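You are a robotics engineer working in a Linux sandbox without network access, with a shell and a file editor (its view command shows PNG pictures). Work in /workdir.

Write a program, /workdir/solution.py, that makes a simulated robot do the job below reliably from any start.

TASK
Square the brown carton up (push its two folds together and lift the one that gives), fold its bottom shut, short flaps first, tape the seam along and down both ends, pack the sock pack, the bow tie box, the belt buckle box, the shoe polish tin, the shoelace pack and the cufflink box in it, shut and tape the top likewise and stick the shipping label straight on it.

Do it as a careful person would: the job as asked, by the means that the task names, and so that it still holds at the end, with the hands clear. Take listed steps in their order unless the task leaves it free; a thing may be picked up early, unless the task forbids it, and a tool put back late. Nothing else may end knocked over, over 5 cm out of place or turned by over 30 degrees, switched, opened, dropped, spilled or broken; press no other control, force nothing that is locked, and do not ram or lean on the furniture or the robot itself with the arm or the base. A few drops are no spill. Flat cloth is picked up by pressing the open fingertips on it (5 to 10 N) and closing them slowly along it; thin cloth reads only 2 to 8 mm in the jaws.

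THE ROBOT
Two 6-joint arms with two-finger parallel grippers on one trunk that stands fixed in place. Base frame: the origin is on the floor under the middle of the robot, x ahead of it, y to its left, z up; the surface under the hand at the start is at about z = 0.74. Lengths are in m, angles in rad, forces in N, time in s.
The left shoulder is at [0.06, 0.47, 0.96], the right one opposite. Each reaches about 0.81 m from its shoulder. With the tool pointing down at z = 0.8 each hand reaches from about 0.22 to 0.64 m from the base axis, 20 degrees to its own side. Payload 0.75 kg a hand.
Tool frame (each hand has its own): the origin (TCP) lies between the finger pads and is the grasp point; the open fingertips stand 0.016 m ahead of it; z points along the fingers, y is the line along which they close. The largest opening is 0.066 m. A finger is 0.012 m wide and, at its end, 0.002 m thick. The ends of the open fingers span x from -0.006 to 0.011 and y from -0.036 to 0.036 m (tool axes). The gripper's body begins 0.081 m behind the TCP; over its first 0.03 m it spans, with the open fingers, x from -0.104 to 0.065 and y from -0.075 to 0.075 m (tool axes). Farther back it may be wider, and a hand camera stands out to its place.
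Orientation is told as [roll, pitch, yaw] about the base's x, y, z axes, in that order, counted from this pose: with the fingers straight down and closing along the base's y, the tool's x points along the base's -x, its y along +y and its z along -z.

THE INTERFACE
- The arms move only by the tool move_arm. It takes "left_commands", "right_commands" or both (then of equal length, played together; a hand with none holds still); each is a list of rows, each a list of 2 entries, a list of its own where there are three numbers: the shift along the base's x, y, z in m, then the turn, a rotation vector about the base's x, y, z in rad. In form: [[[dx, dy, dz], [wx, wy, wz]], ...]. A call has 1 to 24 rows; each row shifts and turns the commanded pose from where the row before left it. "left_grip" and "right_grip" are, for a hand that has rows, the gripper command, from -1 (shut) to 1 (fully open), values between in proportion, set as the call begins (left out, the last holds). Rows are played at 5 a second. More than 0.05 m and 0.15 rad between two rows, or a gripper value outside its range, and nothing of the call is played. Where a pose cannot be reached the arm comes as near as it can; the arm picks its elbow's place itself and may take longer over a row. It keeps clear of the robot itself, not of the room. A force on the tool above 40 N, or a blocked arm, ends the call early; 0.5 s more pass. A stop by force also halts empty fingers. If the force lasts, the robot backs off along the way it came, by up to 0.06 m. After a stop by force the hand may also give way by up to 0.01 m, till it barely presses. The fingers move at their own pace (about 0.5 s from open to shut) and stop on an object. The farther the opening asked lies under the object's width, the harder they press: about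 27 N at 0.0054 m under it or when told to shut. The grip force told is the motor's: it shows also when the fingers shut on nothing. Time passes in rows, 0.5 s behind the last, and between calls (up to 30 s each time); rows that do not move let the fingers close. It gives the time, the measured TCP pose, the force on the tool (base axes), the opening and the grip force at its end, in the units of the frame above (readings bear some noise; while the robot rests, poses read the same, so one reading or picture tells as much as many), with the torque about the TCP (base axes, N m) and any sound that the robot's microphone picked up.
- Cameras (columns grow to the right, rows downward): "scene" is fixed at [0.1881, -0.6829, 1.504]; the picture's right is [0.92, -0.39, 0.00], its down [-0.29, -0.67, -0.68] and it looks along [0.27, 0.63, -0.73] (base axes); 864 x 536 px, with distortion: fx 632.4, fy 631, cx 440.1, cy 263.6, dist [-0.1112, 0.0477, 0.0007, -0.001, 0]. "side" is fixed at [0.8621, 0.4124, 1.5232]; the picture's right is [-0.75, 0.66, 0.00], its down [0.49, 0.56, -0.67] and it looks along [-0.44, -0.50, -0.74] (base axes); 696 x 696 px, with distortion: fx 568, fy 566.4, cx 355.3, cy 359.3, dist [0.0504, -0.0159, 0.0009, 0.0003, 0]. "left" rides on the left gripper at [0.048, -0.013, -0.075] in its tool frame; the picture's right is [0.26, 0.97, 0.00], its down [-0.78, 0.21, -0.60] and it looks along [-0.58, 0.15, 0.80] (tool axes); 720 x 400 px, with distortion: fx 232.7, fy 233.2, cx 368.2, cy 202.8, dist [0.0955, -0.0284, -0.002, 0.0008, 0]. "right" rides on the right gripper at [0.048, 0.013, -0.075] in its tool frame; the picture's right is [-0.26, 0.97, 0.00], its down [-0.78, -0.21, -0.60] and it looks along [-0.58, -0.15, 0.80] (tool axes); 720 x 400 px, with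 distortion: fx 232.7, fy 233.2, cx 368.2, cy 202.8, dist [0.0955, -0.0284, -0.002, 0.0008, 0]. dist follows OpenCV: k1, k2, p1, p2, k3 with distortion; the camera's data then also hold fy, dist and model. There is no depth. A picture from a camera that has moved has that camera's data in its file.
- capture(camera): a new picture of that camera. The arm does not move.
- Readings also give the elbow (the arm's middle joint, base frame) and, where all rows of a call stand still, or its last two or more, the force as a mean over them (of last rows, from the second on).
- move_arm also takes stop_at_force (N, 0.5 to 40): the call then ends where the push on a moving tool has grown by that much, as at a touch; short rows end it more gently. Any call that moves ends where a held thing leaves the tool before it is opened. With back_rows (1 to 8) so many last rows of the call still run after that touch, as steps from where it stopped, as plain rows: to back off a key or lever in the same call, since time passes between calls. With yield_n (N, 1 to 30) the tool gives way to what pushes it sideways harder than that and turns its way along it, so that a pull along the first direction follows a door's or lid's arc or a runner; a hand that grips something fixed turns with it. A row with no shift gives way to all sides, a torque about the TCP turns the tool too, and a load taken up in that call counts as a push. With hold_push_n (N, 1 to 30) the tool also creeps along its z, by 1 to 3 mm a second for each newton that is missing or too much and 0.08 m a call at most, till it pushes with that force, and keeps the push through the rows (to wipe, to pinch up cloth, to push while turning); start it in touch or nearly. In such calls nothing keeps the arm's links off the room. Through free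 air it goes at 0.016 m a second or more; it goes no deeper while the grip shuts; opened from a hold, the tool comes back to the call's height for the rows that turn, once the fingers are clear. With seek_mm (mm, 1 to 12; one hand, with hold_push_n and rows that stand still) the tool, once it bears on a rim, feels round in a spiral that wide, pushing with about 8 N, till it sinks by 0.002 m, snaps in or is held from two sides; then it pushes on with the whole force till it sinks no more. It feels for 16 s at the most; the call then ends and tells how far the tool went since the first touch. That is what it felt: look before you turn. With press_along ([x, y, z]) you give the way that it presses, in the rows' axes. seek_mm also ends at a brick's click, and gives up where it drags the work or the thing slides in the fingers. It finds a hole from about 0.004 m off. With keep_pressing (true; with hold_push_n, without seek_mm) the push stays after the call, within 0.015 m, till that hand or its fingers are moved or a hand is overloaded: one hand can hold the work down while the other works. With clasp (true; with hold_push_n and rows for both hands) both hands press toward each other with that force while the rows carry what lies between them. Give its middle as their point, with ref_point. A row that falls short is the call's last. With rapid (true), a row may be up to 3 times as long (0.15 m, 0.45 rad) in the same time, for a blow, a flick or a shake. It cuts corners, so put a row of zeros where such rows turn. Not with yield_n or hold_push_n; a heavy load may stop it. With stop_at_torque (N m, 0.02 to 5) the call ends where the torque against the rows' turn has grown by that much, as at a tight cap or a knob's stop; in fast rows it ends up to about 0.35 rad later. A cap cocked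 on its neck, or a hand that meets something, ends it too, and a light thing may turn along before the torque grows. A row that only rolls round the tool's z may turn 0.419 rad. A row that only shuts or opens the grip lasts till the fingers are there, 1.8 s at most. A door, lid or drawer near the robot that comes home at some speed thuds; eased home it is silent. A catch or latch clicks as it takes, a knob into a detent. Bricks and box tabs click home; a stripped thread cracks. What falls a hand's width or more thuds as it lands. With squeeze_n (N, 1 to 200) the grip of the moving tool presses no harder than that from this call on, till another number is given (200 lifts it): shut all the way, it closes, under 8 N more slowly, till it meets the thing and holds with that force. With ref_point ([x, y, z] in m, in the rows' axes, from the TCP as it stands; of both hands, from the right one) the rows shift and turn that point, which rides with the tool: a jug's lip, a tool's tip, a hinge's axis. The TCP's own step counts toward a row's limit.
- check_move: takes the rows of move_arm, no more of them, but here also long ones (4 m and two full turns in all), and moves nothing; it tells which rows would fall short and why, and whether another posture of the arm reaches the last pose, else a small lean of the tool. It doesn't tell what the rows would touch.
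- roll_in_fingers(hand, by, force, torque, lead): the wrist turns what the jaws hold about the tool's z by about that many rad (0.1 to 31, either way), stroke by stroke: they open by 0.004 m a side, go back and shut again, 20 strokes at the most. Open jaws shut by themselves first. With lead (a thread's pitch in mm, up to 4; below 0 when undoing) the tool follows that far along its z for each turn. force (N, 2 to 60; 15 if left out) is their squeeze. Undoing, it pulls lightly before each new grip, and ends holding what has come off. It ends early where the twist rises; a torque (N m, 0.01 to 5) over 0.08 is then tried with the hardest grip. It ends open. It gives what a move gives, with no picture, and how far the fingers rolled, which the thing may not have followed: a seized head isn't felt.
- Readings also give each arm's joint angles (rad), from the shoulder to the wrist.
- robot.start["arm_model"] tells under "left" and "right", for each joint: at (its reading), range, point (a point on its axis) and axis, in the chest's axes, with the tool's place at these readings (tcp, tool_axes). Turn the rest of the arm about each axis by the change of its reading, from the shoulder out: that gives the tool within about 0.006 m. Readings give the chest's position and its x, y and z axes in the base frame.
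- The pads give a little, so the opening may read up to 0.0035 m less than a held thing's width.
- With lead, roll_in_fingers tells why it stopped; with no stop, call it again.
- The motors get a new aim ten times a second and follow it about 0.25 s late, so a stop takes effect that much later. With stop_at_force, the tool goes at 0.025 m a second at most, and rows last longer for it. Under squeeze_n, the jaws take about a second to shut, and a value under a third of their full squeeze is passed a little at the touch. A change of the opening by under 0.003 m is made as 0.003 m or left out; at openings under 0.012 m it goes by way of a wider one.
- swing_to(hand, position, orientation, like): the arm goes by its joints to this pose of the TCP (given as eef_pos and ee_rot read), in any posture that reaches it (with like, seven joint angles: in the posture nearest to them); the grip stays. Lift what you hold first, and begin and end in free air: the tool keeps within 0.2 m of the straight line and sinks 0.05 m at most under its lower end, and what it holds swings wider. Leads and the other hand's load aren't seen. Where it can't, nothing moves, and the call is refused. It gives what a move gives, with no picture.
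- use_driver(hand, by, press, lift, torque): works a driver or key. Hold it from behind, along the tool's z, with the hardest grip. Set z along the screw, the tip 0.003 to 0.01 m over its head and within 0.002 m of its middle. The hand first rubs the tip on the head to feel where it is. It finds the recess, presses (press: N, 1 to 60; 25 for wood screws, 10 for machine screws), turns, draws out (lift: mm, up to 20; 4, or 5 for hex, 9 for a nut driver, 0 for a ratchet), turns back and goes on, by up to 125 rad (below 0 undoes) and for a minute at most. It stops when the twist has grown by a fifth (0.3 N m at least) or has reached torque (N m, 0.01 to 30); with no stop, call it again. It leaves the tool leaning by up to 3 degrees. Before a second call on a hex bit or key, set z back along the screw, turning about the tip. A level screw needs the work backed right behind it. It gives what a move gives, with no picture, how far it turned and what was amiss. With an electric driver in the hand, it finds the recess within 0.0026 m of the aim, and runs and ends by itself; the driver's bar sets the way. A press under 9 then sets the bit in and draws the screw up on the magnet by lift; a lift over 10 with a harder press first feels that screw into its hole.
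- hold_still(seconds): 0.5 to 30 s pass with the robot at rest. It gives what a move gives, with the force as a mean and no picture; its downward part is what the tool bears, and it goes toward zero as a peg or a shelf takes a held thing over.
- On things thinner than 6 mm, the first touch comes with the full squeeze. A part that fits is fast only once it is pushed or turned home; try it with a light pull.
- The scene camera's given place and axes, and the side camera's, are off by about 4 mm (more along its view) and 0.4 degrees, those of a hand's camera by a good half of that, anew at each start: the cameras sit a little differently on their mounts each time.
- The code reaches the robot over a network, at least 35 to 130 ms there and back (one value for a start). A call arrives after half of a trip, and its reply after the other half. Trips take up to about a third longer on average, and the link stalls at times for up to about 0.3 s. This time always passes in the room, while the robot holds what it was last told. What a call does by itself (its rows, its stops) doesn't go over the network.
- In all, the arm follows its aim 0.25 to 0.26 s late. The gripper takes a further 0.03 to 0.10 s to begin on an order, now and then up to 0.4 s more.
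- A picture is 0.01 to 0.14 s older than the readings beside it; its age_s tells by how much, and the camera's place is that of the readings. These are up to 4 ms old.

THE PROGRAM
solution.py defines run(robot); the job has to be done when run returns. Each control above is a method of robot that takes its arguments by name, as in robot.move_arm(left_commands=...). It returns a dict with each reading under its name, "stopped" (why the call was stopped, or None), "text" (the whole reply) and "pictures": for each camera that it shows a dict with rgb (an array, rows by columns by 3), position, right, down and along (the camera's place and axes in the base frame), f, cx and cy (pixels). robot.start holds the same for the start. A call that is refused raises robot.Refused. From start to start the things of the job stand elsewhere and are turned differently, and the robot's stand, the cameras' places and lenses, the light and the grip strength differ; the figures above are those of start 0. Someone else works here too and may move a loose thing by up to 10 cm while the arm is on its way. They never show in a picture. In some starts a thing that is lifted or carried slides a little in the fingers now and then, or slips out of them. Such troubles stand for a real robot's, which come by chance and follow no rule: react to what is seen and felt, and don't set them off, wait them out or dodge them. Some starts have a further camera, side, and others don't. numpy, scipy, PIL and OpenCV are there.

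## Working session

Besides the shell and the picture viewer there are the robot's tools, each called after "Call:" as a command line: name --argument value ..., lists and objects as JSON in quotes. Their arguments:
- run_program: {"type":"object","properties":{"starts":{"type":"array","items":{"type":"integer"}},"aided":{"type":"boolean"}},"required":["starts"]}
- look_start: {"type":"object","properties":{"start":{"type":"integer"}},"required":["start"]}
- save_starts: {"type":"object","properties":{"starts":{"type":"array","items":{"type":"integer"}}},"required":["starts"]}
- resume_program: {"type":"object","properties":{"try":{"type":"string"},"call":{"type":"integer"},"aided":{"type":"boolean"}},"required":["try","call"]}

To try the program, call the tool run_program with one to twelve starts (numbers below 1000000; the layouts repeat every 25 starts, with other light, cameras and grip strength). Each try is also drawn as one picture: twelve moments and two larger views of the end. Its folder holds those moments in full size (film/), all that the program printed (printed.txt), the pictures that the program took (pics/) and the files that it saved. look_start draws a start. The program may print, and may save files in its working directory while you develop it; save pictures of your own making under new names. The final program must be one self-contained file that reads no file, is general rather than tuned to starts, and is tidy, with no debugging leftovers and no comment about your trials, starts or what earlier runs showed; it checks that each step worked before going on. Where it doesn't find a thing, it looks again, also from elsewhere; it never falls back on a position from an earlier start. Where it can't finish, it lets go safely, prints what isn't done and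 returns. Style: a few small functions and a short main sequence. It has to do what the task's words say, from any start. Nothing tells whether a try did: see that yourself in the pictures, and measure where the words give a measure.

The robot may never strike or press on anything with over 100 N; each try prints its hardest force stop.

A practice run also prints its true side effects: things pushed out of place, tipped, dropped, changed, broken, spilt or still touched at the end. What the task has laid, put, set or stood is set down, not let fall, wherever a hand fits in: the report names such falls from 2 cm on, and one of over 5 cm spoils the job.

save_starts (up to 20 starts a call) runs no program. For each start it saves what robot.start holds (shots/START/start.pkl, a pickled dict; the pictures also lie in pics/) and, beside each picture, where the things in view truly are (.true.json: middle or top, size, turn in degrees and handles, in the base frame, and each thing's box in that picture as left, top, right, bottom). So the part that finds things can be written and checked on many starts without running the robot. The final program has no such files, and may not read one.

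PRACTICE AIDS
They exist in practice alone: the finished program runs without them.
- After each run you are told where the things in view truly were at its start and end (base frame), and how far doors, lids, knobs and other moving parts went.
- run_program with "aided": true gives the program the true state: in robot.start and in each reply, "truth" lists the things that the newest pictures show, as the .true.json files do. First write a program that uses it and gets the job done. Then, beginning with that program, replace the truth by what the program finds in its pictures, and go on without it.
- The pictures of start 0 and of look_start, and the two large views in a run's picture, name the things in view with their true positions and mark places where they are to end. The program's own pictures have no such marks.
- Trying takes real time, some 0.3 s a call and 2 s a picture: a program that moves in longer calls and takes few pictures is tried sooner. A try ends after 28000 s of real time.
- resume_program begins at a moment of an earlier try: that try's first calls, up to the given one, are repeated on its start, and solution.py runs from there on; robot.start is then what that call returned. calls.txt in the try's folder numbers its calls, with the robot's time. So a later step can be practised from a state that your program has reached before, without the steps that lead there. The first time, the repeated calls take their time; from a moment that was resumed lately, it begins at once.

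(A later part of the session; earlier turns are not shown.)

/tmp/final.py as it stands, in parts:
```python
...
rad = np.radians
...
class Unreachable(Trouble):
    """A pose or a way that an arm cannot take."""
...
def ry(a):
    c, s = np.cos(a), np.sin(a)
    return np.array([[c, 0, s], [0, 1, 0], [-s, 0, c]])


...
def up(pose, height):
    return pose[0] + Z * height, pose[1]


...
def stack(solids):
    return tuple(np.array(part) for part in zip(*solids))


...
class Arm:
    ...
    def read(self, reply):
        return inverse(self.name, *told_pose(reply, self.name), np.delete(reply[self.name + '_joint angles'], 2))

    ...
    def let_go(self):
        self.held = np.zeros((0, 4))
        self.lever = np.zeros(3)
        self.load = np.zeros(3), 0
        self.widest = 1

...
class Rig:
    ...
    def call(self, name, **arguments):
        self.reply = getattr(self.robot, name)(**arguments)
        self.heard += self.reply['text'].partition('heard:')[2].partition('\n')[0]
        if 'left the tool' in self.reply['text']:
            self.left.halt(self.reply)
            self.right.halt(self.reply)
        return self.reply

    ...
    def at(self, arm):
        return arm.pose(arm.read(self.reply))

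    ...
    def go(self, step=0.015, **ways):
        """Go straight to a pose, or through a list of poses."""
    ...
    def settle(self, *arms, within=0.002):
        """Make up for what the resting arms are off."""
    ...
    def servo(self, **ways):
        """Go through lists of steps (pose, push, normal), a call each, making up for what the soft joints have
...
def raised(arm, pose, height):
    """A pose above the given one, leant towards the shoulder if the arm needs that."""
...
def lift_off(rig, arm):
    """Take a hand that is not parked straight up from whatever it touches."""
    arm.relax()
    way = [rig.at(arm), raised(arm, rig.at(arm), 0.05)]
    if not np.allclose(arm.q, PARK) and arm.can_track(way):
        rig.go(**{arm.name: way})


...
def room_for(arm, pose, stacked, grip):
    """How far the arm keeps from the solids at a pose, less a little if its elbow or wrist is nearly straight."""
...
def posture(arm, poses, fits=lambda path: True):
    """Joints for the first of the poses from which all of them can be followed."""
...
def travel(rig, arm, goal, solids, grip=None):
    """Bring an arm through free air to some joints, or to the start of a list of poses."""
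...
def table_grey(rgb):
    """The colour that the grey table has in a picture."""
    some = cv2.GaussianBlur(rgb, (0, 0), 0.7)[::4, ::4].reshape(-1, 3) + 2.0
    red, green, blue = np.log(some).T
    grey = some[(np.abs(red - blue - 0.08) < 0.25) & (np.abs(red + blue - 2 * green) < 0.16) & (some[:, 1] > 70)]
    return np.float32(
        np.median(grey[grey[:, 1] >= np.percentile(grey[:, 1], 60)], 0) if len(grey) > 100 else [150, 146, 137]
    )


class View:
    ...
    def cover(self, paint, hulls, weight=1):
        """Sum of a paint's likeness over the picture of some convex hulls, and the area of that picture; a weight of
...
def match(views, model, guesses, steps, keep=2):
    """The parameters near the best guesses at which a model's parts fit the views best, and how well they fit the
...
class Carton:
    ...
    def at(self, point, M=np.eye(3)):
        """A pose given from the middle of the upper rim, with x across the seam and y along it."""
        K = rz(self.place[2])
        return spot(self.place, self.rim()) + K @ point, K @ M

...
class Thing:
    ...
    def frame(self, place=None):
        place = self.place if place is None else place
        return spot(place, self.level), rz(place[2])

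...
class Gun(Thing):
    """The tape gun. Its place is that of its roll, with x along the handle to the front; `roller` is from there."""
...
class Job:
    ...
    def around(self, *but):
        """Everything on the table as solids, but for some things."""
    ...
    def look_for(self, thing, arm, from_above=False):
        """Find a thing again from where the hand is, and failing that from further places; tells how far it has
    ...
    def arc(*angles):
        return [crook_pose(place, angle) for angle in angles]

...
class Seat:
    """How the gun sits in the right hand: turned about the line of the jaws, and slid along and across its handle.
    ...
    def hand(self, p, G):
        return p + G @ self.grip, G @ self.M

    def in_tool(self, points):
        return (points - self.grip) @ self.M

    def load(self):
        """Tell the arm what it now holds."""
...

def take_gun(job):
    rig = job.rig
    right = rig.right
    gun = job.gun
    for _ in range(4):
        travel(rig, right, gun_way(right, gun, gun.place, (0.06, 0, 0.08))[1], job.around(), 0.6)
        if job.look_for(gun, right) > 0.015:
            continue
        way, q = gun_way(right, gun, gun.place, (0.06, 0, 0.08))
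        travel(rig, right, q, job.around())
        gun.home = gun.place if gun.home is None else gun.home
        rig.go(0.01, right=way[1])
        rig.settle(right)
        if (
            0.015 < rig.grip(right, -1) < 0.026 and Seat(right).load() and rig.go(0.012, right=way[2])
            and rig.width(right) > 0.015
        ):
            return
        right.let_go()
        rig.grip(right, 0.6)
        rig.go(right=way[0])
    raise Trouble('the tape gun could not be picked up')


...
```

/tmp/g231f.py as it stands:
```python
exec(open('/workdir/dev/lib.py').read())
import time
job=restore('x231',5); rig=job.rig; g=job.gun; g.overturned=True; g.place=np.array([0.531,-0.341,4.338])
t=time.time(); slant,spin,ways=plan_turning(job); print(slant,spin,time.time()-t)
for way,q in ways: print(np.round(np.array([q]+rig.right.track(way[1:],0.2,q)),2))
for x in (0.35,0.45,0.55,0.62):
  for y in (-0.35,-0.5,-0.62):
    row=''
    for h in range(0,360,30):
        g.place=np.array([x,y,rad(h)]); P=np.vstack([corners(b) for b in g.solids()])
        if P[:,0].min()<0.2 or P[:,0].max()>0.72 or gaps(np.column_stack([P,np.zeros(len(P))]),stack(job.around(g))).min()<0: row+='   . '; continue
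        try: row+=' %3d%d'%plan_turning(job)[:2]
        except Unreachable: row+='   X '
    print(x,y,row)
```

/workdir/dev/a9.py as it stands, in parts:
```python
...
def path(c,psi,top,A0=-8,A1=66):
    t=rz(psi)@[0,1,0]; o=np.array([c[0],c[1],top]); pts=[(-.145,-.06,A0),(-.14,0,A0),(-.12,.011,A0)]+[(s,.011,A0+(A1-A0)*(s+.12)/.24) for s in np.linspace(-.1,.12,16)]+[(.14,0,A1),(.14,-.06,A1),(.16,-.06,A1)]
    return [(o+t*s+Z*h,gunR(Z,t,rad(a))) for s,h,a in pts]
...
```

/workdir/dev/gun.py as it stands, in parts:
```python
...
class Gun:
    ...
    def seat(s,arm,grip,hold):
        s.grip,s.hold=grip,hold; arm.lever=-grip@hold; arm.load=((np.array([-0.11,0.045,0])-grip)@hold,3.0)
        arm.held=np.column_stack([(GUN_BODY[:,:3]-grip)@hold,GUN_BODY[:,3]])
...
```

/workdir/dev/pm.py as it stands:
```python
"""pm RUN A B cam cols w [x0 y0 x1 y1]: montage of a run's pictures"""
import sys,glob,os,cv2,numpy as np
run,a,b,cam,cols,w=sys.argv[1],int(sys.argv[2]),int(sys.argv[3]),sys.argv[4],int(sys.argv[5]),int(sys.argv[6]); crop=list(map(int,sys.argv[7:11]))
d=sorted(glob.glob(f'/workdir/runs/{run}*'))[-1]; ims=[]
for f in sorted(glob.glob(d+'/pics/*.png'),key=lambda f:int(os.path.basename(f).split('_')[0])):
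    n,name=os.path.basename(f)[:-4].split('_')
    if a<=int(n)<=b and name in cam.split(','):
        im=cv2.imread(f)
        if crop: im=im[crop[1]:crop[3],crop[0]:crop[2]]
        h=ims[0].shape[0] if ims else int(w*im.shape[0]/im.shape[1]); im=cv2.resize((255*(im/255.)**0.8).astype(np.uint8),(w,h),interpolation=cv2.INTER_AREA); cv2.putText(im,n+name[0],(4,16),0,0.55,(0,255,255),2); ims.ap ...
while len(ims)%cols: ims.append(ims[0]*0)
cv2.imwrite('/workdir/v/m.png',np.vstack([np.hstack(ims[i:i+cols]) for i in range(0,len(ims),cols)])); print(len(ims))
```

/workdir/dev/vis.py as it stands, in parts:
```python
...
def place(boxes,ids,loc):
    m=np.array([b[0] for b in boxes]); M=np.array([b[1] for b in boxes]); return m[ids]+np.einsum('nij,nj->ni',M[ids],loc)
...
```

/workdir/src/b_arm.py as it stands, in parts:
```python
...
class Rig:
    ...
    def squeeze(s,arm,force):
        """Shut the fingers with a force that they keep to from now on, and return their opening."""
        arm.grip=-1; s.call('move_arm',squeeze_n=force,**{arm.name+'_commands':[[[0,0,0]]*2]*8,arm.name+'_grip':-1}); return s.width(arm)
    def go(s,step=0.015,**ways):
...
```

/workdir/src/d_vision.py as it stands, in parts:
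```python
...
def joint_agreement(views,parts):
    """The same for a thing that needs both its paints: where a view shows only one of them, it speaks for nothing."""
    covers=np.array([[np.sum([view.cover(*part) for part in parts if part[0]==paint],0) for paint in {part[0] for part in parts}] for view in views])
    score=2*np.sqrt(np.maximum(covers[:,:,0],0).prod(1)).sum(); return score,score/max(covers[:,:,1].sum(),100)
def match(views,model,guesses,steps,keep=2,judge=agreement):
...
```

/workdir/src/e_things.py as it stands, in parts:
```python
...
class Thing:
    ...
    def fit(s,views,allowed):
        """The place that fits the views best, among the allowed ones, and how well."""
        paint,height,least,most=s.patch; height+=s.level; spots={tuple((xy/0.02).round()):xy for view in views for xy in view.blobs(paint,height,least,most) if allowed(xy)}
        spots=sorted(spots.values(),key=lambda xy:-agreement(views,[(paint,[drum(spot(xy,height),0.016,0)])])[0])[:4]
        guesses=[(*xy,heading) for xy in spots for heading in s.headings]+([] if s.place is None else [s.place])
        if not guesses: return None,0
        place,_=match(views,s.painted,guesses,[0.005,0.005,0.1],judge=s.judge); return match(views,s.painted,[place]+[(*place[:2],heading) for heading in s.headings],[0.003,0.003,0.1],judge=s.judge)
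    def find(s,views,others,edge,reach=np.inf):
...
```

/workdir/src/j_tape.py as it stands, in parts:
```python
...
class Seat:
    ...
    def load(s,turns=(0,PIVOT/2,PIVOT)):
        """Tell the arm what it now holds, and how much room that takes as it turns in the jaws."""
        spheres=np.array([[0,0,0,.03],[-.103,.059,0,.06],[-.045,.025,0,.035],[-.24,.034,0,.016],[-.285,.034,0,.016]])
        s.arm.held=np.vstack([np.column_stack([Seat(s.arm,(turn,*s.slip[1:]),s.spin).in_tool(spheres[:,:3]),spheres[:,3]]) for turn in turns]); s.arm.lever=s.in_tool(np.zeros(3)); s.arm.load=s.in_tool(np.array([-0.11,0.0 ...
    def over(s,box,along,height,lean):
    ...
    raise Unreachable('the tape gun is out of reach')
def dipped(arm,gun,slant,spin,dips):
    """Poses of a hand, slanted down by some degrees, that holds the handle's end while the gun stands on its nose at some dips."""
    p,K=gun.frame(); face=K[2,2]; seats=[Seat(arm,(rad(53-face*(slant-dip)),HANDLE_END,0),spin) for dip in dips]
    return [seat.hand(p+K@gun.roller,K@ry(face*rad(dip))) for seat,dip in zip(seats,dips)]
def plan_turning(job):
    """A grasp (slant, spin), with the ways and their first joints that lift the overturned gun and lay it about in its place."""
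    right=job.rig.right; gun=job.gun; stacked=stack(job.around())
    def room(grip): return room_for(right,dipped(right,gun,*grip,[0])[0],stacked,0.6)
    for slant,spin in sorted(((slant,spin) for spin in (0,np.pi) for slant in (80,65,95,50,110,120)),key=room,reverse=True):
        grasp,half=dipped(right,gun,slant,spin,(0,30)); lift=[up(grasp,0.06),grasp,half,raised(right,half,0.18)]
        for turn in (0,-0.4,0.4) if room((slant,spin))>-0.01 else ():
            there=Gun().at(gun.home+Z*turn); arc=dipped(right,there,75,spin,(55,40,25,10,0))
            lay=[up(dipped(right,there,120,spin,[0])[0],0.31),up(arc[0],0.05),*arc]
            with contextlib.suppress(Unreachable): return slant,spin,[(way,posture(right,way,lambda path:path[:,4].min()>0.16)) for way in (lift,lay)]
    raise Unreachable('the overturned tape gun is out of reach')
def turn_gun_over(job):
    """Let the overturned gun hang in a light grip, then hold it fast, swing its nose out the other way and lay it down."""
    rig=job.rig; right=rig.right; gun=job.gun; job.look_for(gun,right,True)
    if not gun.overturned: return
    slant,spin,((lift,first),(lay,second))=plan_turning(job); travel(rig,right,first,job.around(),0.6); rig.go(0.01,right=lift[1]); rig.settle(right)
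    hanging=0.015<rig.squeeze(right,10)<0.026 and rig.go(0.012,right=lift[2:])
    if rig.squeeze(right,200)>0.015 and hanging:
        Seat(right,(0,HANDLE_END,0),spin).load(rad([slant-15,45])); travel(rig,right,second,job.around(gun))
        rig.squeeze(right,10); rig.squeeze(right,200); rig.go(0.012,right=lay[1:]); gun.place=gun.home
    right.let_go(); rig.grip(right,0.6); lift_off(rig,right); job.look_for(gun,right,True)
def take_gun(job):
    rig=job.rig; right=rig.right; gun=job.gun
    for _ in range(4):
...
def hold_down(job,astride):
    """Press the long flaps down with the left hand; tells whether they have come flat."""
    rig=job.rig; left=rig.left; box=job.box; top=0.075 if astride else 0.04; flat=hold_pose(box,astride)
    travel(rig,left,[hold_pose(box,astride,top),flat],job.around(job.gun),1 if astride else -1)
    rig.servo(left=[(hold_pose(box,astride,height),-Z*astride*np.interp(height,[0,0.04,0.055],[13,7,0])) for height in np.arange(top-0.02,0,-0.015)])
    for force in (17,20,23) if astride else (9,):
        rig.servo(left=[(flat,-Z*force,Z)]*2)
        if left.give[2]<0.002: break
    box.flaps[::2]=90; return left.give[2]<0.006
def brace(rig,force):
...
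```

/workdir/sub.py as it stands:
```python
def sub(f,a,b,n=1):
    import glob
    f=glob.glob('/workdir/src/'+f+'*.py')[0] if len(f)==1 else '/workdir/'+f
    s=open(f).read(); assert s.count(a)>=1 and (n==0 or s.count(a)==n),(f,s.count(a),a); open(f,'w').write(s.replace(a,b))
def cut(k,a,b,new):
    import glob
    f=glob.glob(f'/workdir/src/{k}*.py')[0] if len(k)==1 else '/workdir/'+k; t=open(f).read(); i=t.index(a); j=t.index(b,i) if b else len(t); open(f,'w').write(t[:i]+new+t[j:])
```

```bash
cd /workdir && awk '$1>=590 && $1<=622 || /^   !!/' runs/104_start231/log.txt | grep -v capture | cut -c1-190 | head -50; python3 dev/pm.py 104_start231 526 557 scene 4 450 250 60 700 536
```

```text
590 m r at [ 0.385 -0.076  1.138] err [1 1 0] rot [ 4  2 -1] push [-0. -0. -6.] w 0.0219 q [ 0.85  0.    1.53  0.17  0.74 -0.15] F [6.0, 3.2, 7.5]
591 m l at [ 0.303 -0.026  1.002] err [-1  1  1] rot [ 3 -4 -3] push [0. 0. 0.] w 0.066 q [ 1.3   0.33  1.53 -0.79  0.79  1.1 ] F [-0.8, 0.3, -5.8]
592 m l at [0.295 0.304 0.907] err [-2  0  2] rot [-7 -6  0] push [0. 0. 0.] w 0.066 q [ 0.79 -0.38  2.64 -0.74  0.37  0.62] F [3.3, -6.6, -0.1]
593 m l at [0.147 0.76  1.03 ] err [-1 -2  0] rot [ 8  2 -3] push [0. 0. 0.] w 0.066 q [-1.3  -0.61  2.36  0.    0.7  -0.01] F [0.9, -1.0, -5.6]
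594 m r at [ 0.36  -0.061  1.141] err [ 0 -1  1] rot [-1 -3  4] push [-0. -0. -5.] w 0.0219 q [ 0.96 -0.01  1.54 -0.02  0.73 -0.01] F [7.3, 6.4, 8.8]
595 m r at [ 0.317 -0.029  1.141] err [1 2 0] rot [ -3 -14  -3] push [-0. -0. -5.] w 0.0219 q [ 1.19  0.03  1.52 -0.46  0.8   0.3 ] F [-1.2, -6.9, 2.6]
596 m r at [ 0.273 -0.003  1.132] err [ 2 -1 -1] rot [-13 -10   0] push [-0. -0. -5.] w 0.0219 q [ 1.38  0.1   1.49 -0.77  0.93  0.47] F [-1.1, -9.4, 0.8]
597 m r at [0.23  0.025 1.114] err [ 1 -2 -2] rot [-13  -4  -7] push [-0. -0. -5.] w 0.0219 q [ 1.54  0.22  1.43 -0.98  1.09  0.57] F [1.5, -10.4, 0.7]
598 m r at [0.19  0.053 1.09 ] err [ 0  1 -3] rot [-3 -2 -3] push [-0. -0. -5.] w 0.0219 q [ 1.66  0.38  1.35 -1.14  1.23  0.6 ] F [1.9, -11.6, -1.3]
599 m r at [0.154 0.074 1.06 ] err [-2  0 -2] rot [-3  3  1] push [-0. -0. -5.] w 0.0219 q [ 1.75  0.54  1.25 -1.26  1.36  0.58] F [1.8, -13.0, 0.8]
600 m l at [0.147 0.761 1.033] err [-1 -1  3] rot [16 -1 -2] push [0. 0. 0.] w 0.0 q [-1.3  -0.61  2.35  0.    0.7  -0.01] F [0.6, 0.5, -3.1]
601 m l at [0.543 0.494 1.058] err [139 525  67] rot [-186  117 1600] push [0. 0. 0.] w 0.0 q [-0.1   0.07  1.59  0.13  0.95 -0.77] F [-9.9, -1.0, -4.6]
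602 m l at [ 0.399 -0.034  0.993] err [-4 -2  2] rot [-4  7 -5] push [0. 0. 0.] w 0.0 q [ 0.9   0.65  0.93  0.24  1.17 -1.43] F [-11.4, 15.0, -4.6]
603 m l at [ 0.4   -0.032  0.971] err [-4 -1  1] rot [ 1  1 -7] push [-0. -0. -0.] w 0.0 q [ 0.9   0.65  1.    0.25  1.11 -1.45] F [2.1, -3.2, 3.4]
604 m l at [ 0.403 -0.034  0.962] err [ 0 -2  6] rot [-19 -10   1] push [-0. -0. -0.] w 0.0 q [ 0.9   0.65  1.04  0.26  1.05 -1.47] F [4.1, -6.5, 6.4]
605 m l at [ 0.412 -0.03   0.954] err [8 2 3] rot [-13  -4  18] push [-0. -0. -9.] w 0.0 q [ 0.89  0.66  1.04  0.26  1.04 -1.47] F [1.3, -1.3, 0.8]
   !! 605 ['stopped in row 1 (left hand): the force on the tool passed its limit at 40 N (the readings are from after the stop); the commanded pose is now the measured one']
606 m r at [0.151 0.076 1.06 ] err [ 3 -3  0] rot [-11  -8  -6] push [-0. -0. -3.] w 0.0219 q [ 1.76  0.56  1.23 -1.27  1.37  0.56] F [3.3, -13.4, -3.7]
607 m r at [0.139 0.085 1.061] err [-1  0  4] rot [  4 -10   8] push [0. 0. 0.] w 0.0219 q [ 1.78  0.59  1.18 -1.27  1.38  0.56] F [3.0, -14.7, -5.1]
608 m r at [0.133 0.088 1.05 ] err [-2  0  5] rot [13 -7  1] push [0. 0. 0.] w 0.0219 q [ 1.79  0.62  1.16 -1.27  1.39  0.59] F [2.4, -12.5, -4.7]
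609 m l at [ 0.407 -0.032  0.961] err [-5 -3  7] rot [ -6  -4 -10] push [-3.3  2.2  0. ] w 0.0 q [ 0.89  0.65  1.04  0.26  1.05 -1.47] F [10.5, -12.2, 0.3]
610 m r at [0.167 0.077 1.048] err [26 -7  3] rot [-14 -30 -50] push [ 5.  -3.3 -0. ] w 0.0219 q [ 1.73  0.6   1.21 -1.29  1.39  0.59] F [-3.6, 17.8, -4.9]
611 m r at [0.179 0.059 1.052] err [ 19 -10   9] rot [ -2 -18 -28] push [ 5.  -3.3 -0. ] w 0.0219 q [ 1.71  0.51  1.36 -1.3   1.33  0.64] F [-4.1, 16.6, -3.9]
612 m r at [0.172 0.058 1.043] err [11 -7  9] rot [  6 -12 -15] push [ 5.  -3.3 -0. ] w 0.0219 q [ 1.72  0.5   1.39 -1.3   1.32  0.68] F [-1.1, 4.9, -0.6]
613 m r at [0.165 0.062 1.03 ] err [ 5 -3  4] rot [ 1 -6 -4] push [ 5.  -3.3 -0. ] w 0.0219 q [ 1.74  0.53  1.39 -1.3   1.31  0.7 ] F [1.0, -5.4, -2.2]
614 m r at [0.162 0.064 1.022] err [ 1 -1  3] rot [ 2 -7  2] push [ 5.  -3.3 -0. ] w 0.0219 q [ 1.74  0.54  1.39 -1.31  1.31  0.72] F [0.3, 2.0, -0.1]
615 m r at [0.161 0.065 1.011] err [1 0 0] rot [-3 -9  3] push [ 5.  -3.3 -0. ] w 0.0219 q [ 1.74  0.56  1.4  -1.31  1.31  0.74] F [1.5, -2.2, -0.5]
616 m r at [0.161 0.064 1.005] err [ 1 -1  1] rot [-3 -5  1] push [ 5.  -3.3 -0. ] w 0.0219 q [ 1.74  0.57  1.41 -1.31  1.3   0.75] F [-0.4, 1.6, 0.7]
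617 m r at [0.161 0.064 0.996] err [ 1 -1  0] rot [-3 -6  3] push [ 5.  -3.3 -0. ] w 0.0219 q [ 1.74  0.58  1.42 -1.32  1.29  0.78] F [-0.2, 1.8, -1.1]
618 m r at [0.117 0.098 1.005] err [ 1 -3  8] rot [  0 -18   2] push [0. 0. 0.] w 0.0219 q [ 1.81  0.72  1.15 -1.28  1.4   0.66] F [4.5, -16.9, -3.3]
   !! 618 ['heard: snap']
619 m l at [ 0.408 -0.031  0.962] err [-3 -1  9] rot [-13  -4  -4] push [0. 0. 0.] w 0.0 q [ 0.89  0.65  1.04  0.27  1.04 -1.47] F [5.8, -6.4, -1.2]
620 m r at [0.064 0.033 1.086] err [ 3 -2  4] rot [ -6 -19  -2] push [0. 0. 0.] w 0.0219 q [ 1.95  0.48  1.28 -1.24  1.56  0.6 ] F [-4.0, 14.7, -4.8]
621 m l at [ 0.408 -0.032  1.026] err [-1 -1 13] rot [-18 -17  -3] push [0. 0. 0.] w 0.0 q [ 0.89  0.62  0.87  0.24  1.2  -1.41] F [-5.7, 8.6, -5.9]
622 s l at [0.457 0.019 1.022] err [4 5 0] rot [3 0 8] push [0. 0. 0.] w 0.0 q [ 0.78  0.58  0.95  0.23  1.17 -1.35] F [14.4, -14.1, 3.8]
   !! 765 ['heard: snap, rip']
   !! 801 ['heard: snap']
12
```

View /workdir/v/m.png

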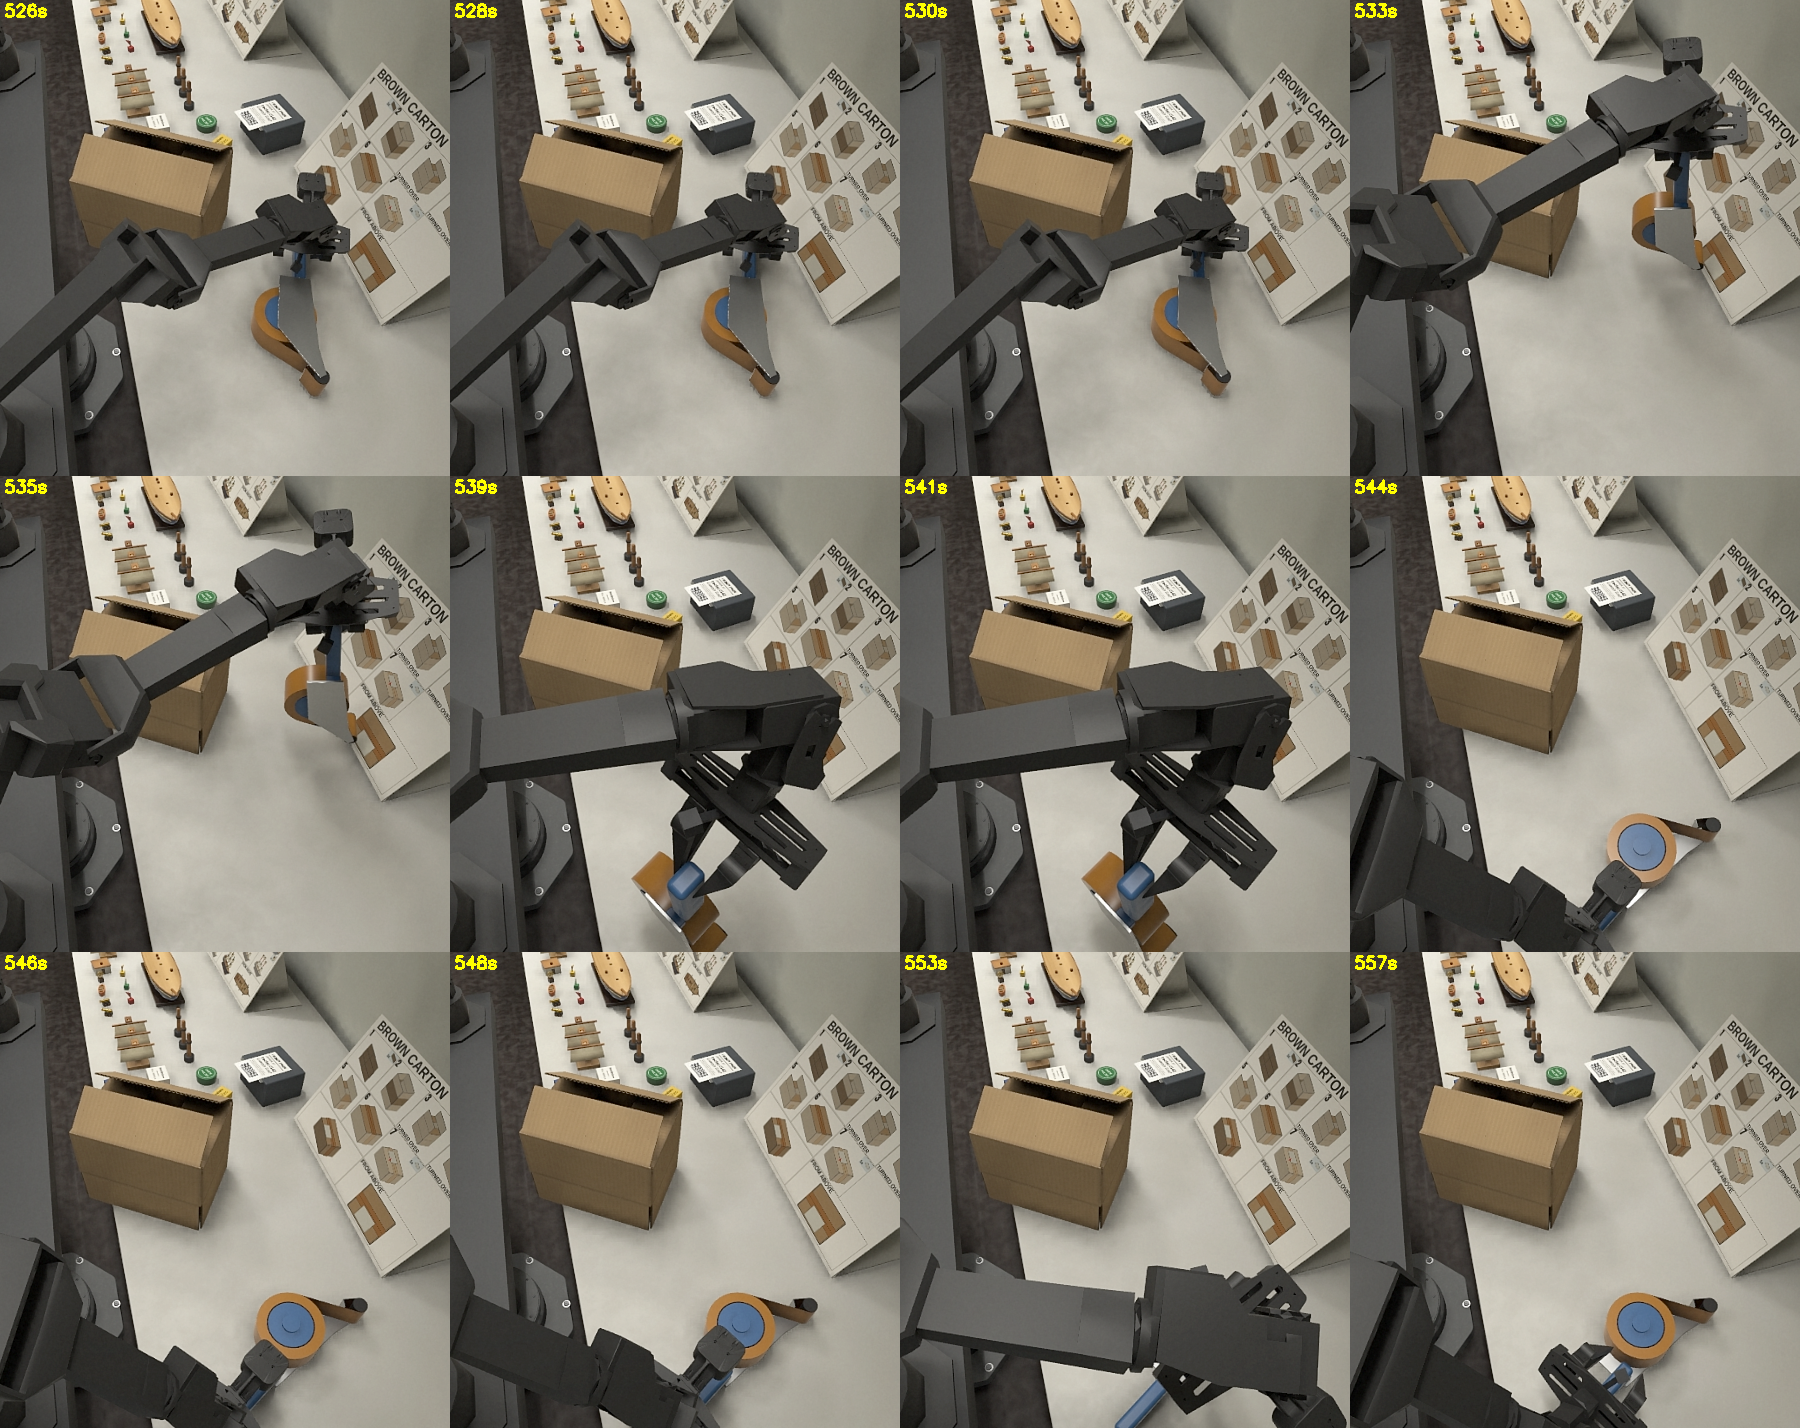

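```bash
cd /workdir && python3 - <<'E'
exec(open('/workdir/sub.py').read())
sub('j','''    for force in (17,20,23) if astride else (9,):
        rig.servo(left=[(flat,-Z*force,Z)]*2)
        if left.give[2]<0.002: break
''','''    for force in (17,20,23) if astride else (9,8,7):
        if rig.servo(left=[(flat,-Z*force,Z)]*2) and (left.give[2]<0.002 or not astride): break
''')
E
python3 final.py && diff final_101.py solution.py | head -330; python3 -m pyflakes solution.py 2>/dev/null | head; cat dev/ends.py dev/tapes.py | cut -c1-220
```

```text
3242 lines, longest 118 over 0
364a365,372
>     def squeeze(self, arm, force):
>         """Shut the fingers with a force that they keep to from now on, and return their opening."""
>         arm.grip = -1
>         self.call(
>             'move_arm', squeeze_n=force, **{arm.name + '_commands': [[[0, 0, 0]] * 2] * 8, arm.name + '_grip': -1}
>         )
>         return self.width(arm)
> 
870c878,893
< def match(views, model, guesses, steps, keep=2):
---
> def joint_agreement(views, parts):
>     """The same for a thing that needs both its paints: where a view shows only one of them, it speaks for nothing."""
>     covers = np.array(
>         [
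>             [
>                 np.sum([view.cover(*part) for part in parts if part[0] == paint], 0)
>                 for paint in {part[0] for part in parts}
>             ]
>             for view in views
>         ]
>     )
>     score = 2 * np.sqrt(np.maximum(covers[:, :, 0], 0).prod(1)).sum()
>     return score, score / max(covers[:, :, 1].sum(), 100)
> 
> 
> def match(views, model, guesses, steps, keep=2, judge=agreement):
876c899
<         return -agreement(views, model(x))[0]
---
>         return -judge(views, model(x))[0]
891c914
<     return x, agreement(sorted(views, key=lambda view: agreement([view], model(x)))[-4:], model(x))[1]
---
>     return x, judge(sorted(views, key=lambda view: judge([view], model(x)))[-4:], model(x))[1]
1117a1141
>     judge = staticmethod(agreement)
1158c1182
<         place, _ = match(views, self.painted, guesses, [0.005, 0.005, 0.1])
---
>         place, _ = match(views, self.painted, guesses, [0.005, 0.005, 0.1], judge=self.judge)
1160c1184,1185
<             views, self.painted, [place] + [(*place[:2], heading) for heading in self.headings], [0.003, 0.003, 0.1]
---
>             views, self.painted,
>             [place] + [(*place[:2], heading) for heading in self.headings], [0.003, 0.003, 0.1], judge=self.judge
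1181c1206,1209
<     """The tape gun. Its place is that of its roll, with x along the handle to the front; `roller` is from there."""
---
>     """The tape gun. Its place is that of its roll, with x along the handle to the front; `roller` is from there.
>     Where it has fallen on its other face, a plate hides much of it, and its place is that of the half of the roll's
>     hub that shows.
>     """
1185c1213
<     patch = BLUE, 0.053, 0.001, 0.008
---
>     overturned = False
1191c1219,1227
<     parts = [(BLUE, handle, 1), (ORANGE, roll, 1), (ORANGE, hub, -1), (BLUE, hub, 1)]
---
>     handle_end = corners(block([-0.18, -0.035, 0.016], [-0.084, -0.015, 0.042]))
>     half_roll = roll[roll[:, 1] > 0.009]
>     half_hub = hub[hub[:, 1] > 0.009] - Z * 0.048
>     faces = [
>         [(BLUE, a, 1), (ORANGE, b, 1), (ORANGE, c, -1), (BLUE, c, 1)]
>         for a, b, c in ((handle, roll, hub), (handle_end, half_roll, half_hub))
>     ]
>     parts = property(lambda self: self.faces[self.overturned])
>     patch = property(lambda self: (BLUE, 0.053, 0.0005 if self.overturned else 0.001, 0.008))
1196a1233,1246
>     def frame(self, place=None):
>         p, K = super().frame(place)
>         return (p + K @ [0, 0.022, 0.056], K @ rx(np.pi)) if self.overturned else (p, K)
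> 
>     def fit(self, views, allowed):
>         self.overturned = False
>         usual = super().fit(views, allowed)
>         if usual[1] > 0.6 or self.home is None:
>             return usual
>         self.overturned = True
>         other = super().fit(views, allowed)
>         self.overturned = bool(other[1] > max(usual[1], 0.1) + 0.2)
>         return other if self.overturned else usual
> 
1206a1257
>     judge = staticmethod(joint_agreement)
2519a2571
> HANDLE_END = -0.065
2527c2579
<     def __init__(self, arm, slip=(0, 0, 0)):
---
>     def __init__(self, arm, slip=(0, 0, 0), spin=np.pi):
2530c2582
<         self.M = ry(-rad(37) - slip[0]) @ DOWN @ rz(np.pi)
---
>         self.M = ry(-rad(37) - slip[0]) @ DOWN @ rz(spin)
2531a2584
>         self.spin = spin
2539c2592
<     def load(self):
---
>     def load(self, turns=(0, PIVOT / 2, PIVOT)):
2549,2550c2602,2605
<                 np.column_stack([Seat(self.arm, (turn, 0, 0)).in_tool(spheres[:, :3]), spheres[:, 3]])
<                 for turn in (0, PIVOT / 2, PIVOT)
---
>                 np.column_stack(
>                     [Seat(self.arm, (turn, *self.slip[1:]), self.spin).in_tool(spheres[:, :3]), spheres[:, 3]]
>                 )
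>                 for turn in turns
2595a2651,2716
> def dipped(arm, gun, slant, spin, dips):
>     """Poses of a hand, slanted down by some degrees, that holds the handle's end while the gun stands on its nose at
>     some dips.
>     """
>     p, K = gun.frame()
>     face = K[2, 2]
>     seats = [Seat(arm, (rad(53 - face * (slant - dip)), HANDLE_END, 0), spin) for dip in dips]
>     return [seat.hand(p + K @ gun.roller, K @ ry(face * rad(dip))) for seat, dip in zip(seats, dips)]
> 
> 
> def plan_turning(job):
>     """A grasp (slant, spin), with the ways and their first joints that lift the overturned gun and lay it about in
>     its place.
>     """
>     right = job.rig.right
>     gun = job.gun
>     stacked = stack(job.around())
> 
>     def room(grip):
>         return room_for(right, dipped(right, gun, *grip, [0])[0], stacked, 0.6)
> 
>     for slant, spin in sorted(
>         ((slant, spin) for spin in (0, np.pi) for slant in (80, 65, 95, 50, 110, 120)), key=room, reverse=True
>     ):
>         grasp, half = dipped(right, gun, slant, spin, (0, 30))
>         lift = [up(grasp, 0.06), grasp, half, raised(right, half, 0.18)]
>         for turn in (0, -0.4, 0.4) if room((slant, spin)) > -0.01 else ():
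>             there = Gun().at(gun.home + Z * turn)
>             arc = dipped(right, there, 75, spin, (55, 40, 25, 10, 0))
>             lay = [up(dipped(right, there, 120, spin, [0])[0], 0.31), up(arc[0], 0.05), *arc]
>             with contextlib.suppress(Unreachable):
>                 return (
>                     slant, spin,
>                     [(way, posture(right, way, lambda path: path[:, 4].min() > 0.16)) for way in (lift, lay)]
>                 )
>     raise Unreachable('the overturned tape gun is out of reach')
> 
> 
> def turn_gun_over(job):
>     """Let the overturned gun hang in a light grip, then hold it fast, swing its nose out the other way and lay it
>     down.
>     """
>     rig = job.rig
>     right = rig.right
>     gun = job.gun
>     job.look_for(gun, right, True)
>     if not gun.overturned:
>         return
>     slant, spin, ((lift, first), (lay, second)) = plan_turning(job)
>     travel(rig, right, first, job.around(), 0.6)
>     rig.go(0.01, right=lift[1])
>     rig.settle(right)
>     hanging = 0.015 < rig.squeeze(right, 10) < 0.026 and rig.go(0.012, right=lift[2:])
>     if rig.squeeze(right, 200) > 0.015 and hanging:
>         Seat(right, (0, HANDLE_END, 0), spin).load(rad([slant - 15, 45]))
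>         travel(rig, right, second, job.around(gun))
>         rig.squeeze(right, 10)
>         rig.squeeze(right, 200)
>         rig.go(0.012, right=lay[1:])
>         gun.place = gun.home
>     right.let_go()
>     rig.grip(right, 0.6)
>     lift_off(rig, right)
>     job.look_for(gun, right, True)
> 
> 
2600a2722,2724
>         if gun.overturned:
>             turn_gun_over(job)
>             continue
2602c2726
<         if job.look_for(gun, right) > 0.015:
---
>         if job.look_for(gun, right) > 0.015 or gun.overturned:
2637c2761,2764
<     return norm(gun.place[:2] - gun.home[:2]) < 0.03 and abs(wrap(gun.place[2] - gun.home[2])) < rad(15)
---
>     return (
>         not gun.overturned and norm(gun.place[:2] - gun.home[:2]) < 0.03
>         and abs(wrap(gun.place[2] - gun.home[2])) < rad(15)
>     )
2674,2676c2801,2802
<     for force in (17, 20, 23) if astride else (9,):
<         rig.servo(left=[(flat, -Z * force, Z)] * 2)
<         if left.give[2] < 0.002:
---
>     for force in (17, 20, 23) if astride else (9, 8, 7):
>         if rig.servo(left=[(flat, -Z * force, Z)] * 2) and (left.give[2] < 0.002 or not astride):
2698c2824
<         if rig.width(rig.right) >= width:
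---
>         if not 0.012 < rig.width(rig.right) < width:
2716a2843,2844
>     if rig.width(right) < 0.012:
>         return False
2829c2957
<     laid = roll_up(rig, at, K @ Y) and roll_down(job, at, K @ Y)
---
>     laid = rig.width(right) > 0.012 and roll_up(rig, at, K @ Y) and roll_down(job, at, K @ Y)
import sys,glob,cv2,numpy as np
run=sys.argv[1]; ims=[]
for d in sorted(glob.glob(f'/workdir/runs/{run}_start*')):
    f=sorted(glob.glob(d+'/film/*.png'))[-1]; im=cv2.imread(f)
    c=cv2.resize(im[60:330,230:560],None,fx=1.25,fy=1.25,interpolation=cv2.INTER_CUBIC); cv2.putText(c,d.split('start')[-1],(5,20),0,0.7,(0,255,255),2); ims.append(c)
while len(ims)%4: ims.append(ims[0]*0)
cv2.imwrite('/workdir/v/m.png',np.vstack([np.hstack(ims[i:i+4]) for i in range(0,len(ims),4)])); print(im.shape)
"""tapes RUN [first last]: the last check pictures of the near and the far end, for the bottom and the top strip"""
import sys,glob,os,cv2,numpy as np
run=sys.argv[1]; ims=[]; ds=sorted(glob.glob(f'/workdir/runs/{run}_start*'))
if len(sys.argv)>2: ds=ds[int(sys.argv[2]):int(sys.argv[3])]
for d in ds:
    P=[(int(os.path.basename(f).split('_')[0]),os.path.basename(f)[:-4].split('_')[1],f) for f in glob.glob(d+'/pics/*.png')]; P.sort()
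    ks=[k for k in range(5,len(P)-1) if P[k][1]=='scene' and P[k-1][1]=='scene' and P[k][0]==P[k-1][0]+1 and P[k+1][1]=='left']
    checks=[]
    for k in ks:
        j=k+1
        while j<len(P) and P[j][1]!='scene' and j<k+9: j+=1
        checks.append(P[k+1:j]+[P[k]])
    print(d.split('start')[-1],[(P[k][0],''.join(p[1][0] for p in c)) for k,c in zip(ks,checks)])
    for c in (checks[0],checks[-1]):
        for p in (c[0],[p for p in c if p[1]!='left'][0]):
            im=cv2.imread(p[2]); im=cv2.resize((255*(im/255.)**0.7).astype(np.uint8)[(slice(0,300),slice(150,600)) if p[1]!='scene' else (slice(150,450),slice(200,650))],(400,266),interpolation=cv2.INTER_AREA); cv2.putTe
cv2.imwrite('/workdir/v/m.png',np.vstack([np.hstack(ims[i:i+4]) for i in range(0,len(ims),4)]))
```

```bash
cd /workdir && python3 - <<'E'
exec(open('/workdir/sub.py').read())
sub('d','''    covers=np.array([[np.sum([view.cover(*part) for part in parts if part[0]==paint],0) for paint in {part[0] for part in parts}] for view in views])
''','''    groups=[[part for part in parts if part[0]==paint] for paint in {part[0] for part in parts}]
    covers=np.array([[np.sum([view.cover(*part) for part in group],0) for group in groups] for view in views])
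''')
sub('e','''place,_=match(views,s.painted,guesses,[0.005,0.005,0.1],judge=s.judge); return match(views,s.painted,[place]+[(*place[:2],heading) for heading in s.headings],[0.003,0.003,0.1],judge=s.judge)''',
'''place,_=match(views,s.painted,guesses,[0.005,0.005,0.1],judge=s.judge); guesses=[place]+[(*place[:2],heading) for heading in s.headings]
        return match(views,s.painted,guesses,[0.003,0.003,0.1],judge=s.judge)''')
sub('b','''arm.grip=-1; s.call('move_arm',squeeze_n=force,**{arm.name+'_commands':[[[0,0,0]]*2]*8,arm.name+'_grip':-1}); return''','''arm.grip=-1; still=[[[0,0,0]]*2]*8; s.call('move_arm',squeeze_n=force,**{arm.name+'_commands':still,arm.name+'_grip':-1}); return''')
sub('j','''        s.arm.held=np.vstack([np.column_stack([Seat(s.arm,(turn,*s.slip[1:]),s.spin).in_tool(spheres[:,:3]),spheres[:,3]]) for turn in turns]);''','''        seats=[Seat(s.arm,(turn,*s.slip[1:]),s.spin) for turn in turns]
        s.arm.held=np.vstack([np.column_stack([seat.in_tool(spheres[:,:3]),spheres[:,3]]) for seat in seats]);''')
cut('j','''def dipped(''','''def take_gun(job):''','''def dipped(arm,gun,slant,spin,dips):
    """Poses of a hand, slanted down by some degrees, that holds the handle's end while the gun dips to its nose."""
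    p,K=gun.frame(); face=K[2,2]; seats=[Seat(arm,(rad(53-face*(slant-dip)),HANDLE_END,0),spin) for dip in dips]
    return [seat.hand(p+K@gun.roller,K@ry(face*rad(dip))) for seat,dip in zip(seats,dips)]
def plan_turning(job):
    """A grasp (slant, spin), and the ways (poses, first joints) that lift the overturned gun and lay it down."""
    right=job.rig.right; gun=job.gun; stacked=stack(job.around()); grips=[(slant,spin) for spin in (0,np.pi) for slant in (80,65,95,50,110,120)]
    def room(grip): return room_for(right,dipped(right,gun,*grip,[0])[0],stacked,0.6)
    def started(way): return way,posture(right,way,lambda path:path[:,4].min()>0.16)
    for slant,spin in sorted((grip for grip in grips if room(grip)>-0.01),key=room,reverse=True):
        grasp,half=dipped(right,gun,slant,spin,(0,30)); lift=[up(grasp,0.06),grasp,half,raised(right,half,0.18)]
        for turn in (0,-0.4,0.4):
            there=Gun().at(gun.home+[0,0,turn]); arc=dipped(right,there,75,spin,(55,40,25,10,0))
            lay=[up(dipped(right,there,120,spin,[0])[0],0.31),up(arc[0],0.05),*arc]
            with contextlib.suppress(Unreachable): return slant,spin,started(lift),started(lay)
    raise Unreachable('the overturned tape gun is out of reach')
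def turn_gun_over(job):
    """Let the overturned gun hang in a light grip, then hold it fast, swing its nose the other way and lay it down."""
    rig=job.rig; right=rig.right; gun=job.gun; job.look_for(gun,right,True)
    if not gun.overturned: return
    slant,spin,(lift,first),(lay,second)=plan_turning(job); travel(rig,right,first,job.around(),0.6); rig.go(0.01,right=lift[1]); rig.settle(right)
    hanging=0.015<rig.squeeze(right,10)<0.026 and rig.go(0.012,right=lift[2:])
    if rig.squeeze(right,200)>0.015 and hanging:
        Seat(right,(0,HANDLE_END,0),spin).load(rad([slant-15,45])); travel(rig,right,second,job.around(gun))
        rig.squeeze(right,10); rig.squeeze(right,200); rig.go(0.012,right=lay[1:]); gun.place=gun.home
    right.let_go(); rig.grip(right,0.6); lift_off(rig,right); job.look_for(gun,right,True)
''')
E
sed -i 's/slant,spin,ways=plan_turning/slant,spin,*ways=plan_turning/' /tmp/g231f.py; python3 /tmp/g231f.py | sed -n '1p;22,40p'; python3 dev/lab.py 101_start227 | sed 's/np.float64//g; s/np.float32//g' | cut -c1-160; python3 final.py; sed -n 1,12p dev/dry3.py | cut -c1-200
```

```text
110 3.141592653589793 0.04645562171936035
0.35 -0.35    .    .    .  1100  800  950  650  650 1100   X  1200   . 
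0.35 -0.5    .    .    .   800  950  950  650  500  500  653  500   . 
0.35 -0.62    .    .    .   950  950  950  650  500  500  500  503   . 
0.45 -0.35  1100 1103 1100 1100 1100  950  950  950  950   X    X    X 
0.45 -0.5  1103 1100 1100 1100  950  950  950  800  650  650  500  500
0.45 -0.62  1100 1100 1100 1100 1100 1100  950  950  650  500  500  500
0.55 -0.35  1100 1100 1100 1100 1100 1100   .    .  1200 1100 1103 1103
0.55 -0.5  1103   .  1100 1100 1100 1100   .    .  1100  800  653  500
0.55 -0.62    .  1100 1100 1100 1100 1200   .    .  1200  500   .   503
0.62 -0.35    .  1100 1100 1100 1100   .    .    .    .    X    .    . 
0.62 -0.5    .  1100 1100 1100   .    .    .    .    .    X    .    . 
0.62 -0.62    .  1100 1100 1100 1200   .    .    .    .    X    .    . 
101_start227 survey True True 0.81 0.76 [ 0.592  0.042 -0.118] diff mm/deg [-0.4 -0.2  0.5]
    1139 (0, 0, 0) (True, (0.53), [-70.3, 100.6, 65.8]) (True, (0.63), [1.1, -0.9, -1.5])
    1139 (0.07, 0.07, 0.3) (True, (0.69), [0.4, -0.9, -1.4]) (True, (0.63), [1.0, -0.8, -1.7])
    1139 (-0.07, 0.07, -0.4) (True, (0.53), [-70.6, 100.0, 65.7]) (True, (0.63), [1.0, -0.8, -1.7])
    1139 (0, -0.1, 0) (True, (0.69), [0.4, -0.9, -1.4]) (True, (0.63), [1.0, -0.8, -1.7])
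3220 lines, longest 118 over 0
"""ideal robot from real surveys: dry3.py RUN..."""
import sys; ARGS=sys.argv[1:]; sys.argv=sys.argv[:1]; __name__='x'; exec(open('/workdir/dev/dry2.py').read())
fp1=free_place
def free_place(job,arm,good,zone,lean):
    t=fp1(job,arm,good,zone,lean); INFO.append('none' if not t else f"{good.name[:5]}@{t.place[0]:.2f},{t.place[1]:.2f}{'^'*(t.level>0)}:{1000*grasp_room(arm,t,0,LEAN,stack(job.around(good))):.0f}"); 
po=pass_over
def pass_over(*a): out=po(*a); INFO.append(f'pass:{out}'); return out
for run in ARGS:
    k=int(run.split('start')[1])%25; job=restore(run,1); robot=Fake(k); job.rig.robot=robot; robot.rig=job.rig; ideal(robot,job); NOTES.clear(); INFO=[]; out='ok'; t=time.time()
    before=[s for g in job.goods for s in g.solids()]+job.box.boards()[:3]
    for n,(name,step) in list(enumerate(STEPS))[1:int(os.environ.get('LAST',99))+1]:
        try: step(job)
```

```bash
cd /workdir && timeout 500 python3 dev/dry3.py 097_start221 2>&1 | tail -3 | cut -c1-400; python3 final.py; cp solution.py final_105.py; rm -rf src_105; cp -r src src_105; (nice python3 dev/lab.py $(ls runs | grep -E '^(096|101|087)_') > /tmp/laball.txt 2>&1 &); python3 dev/ends.py 101
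```

```text
21 097_start221 ok drag 0 slides 0 bow t@0.58,0.26:12 sock @0.28,0.12:12 shoel@0.47,0.14:11 46s
3220 lines, longest 118 over 0
(400, 640, 3)
```

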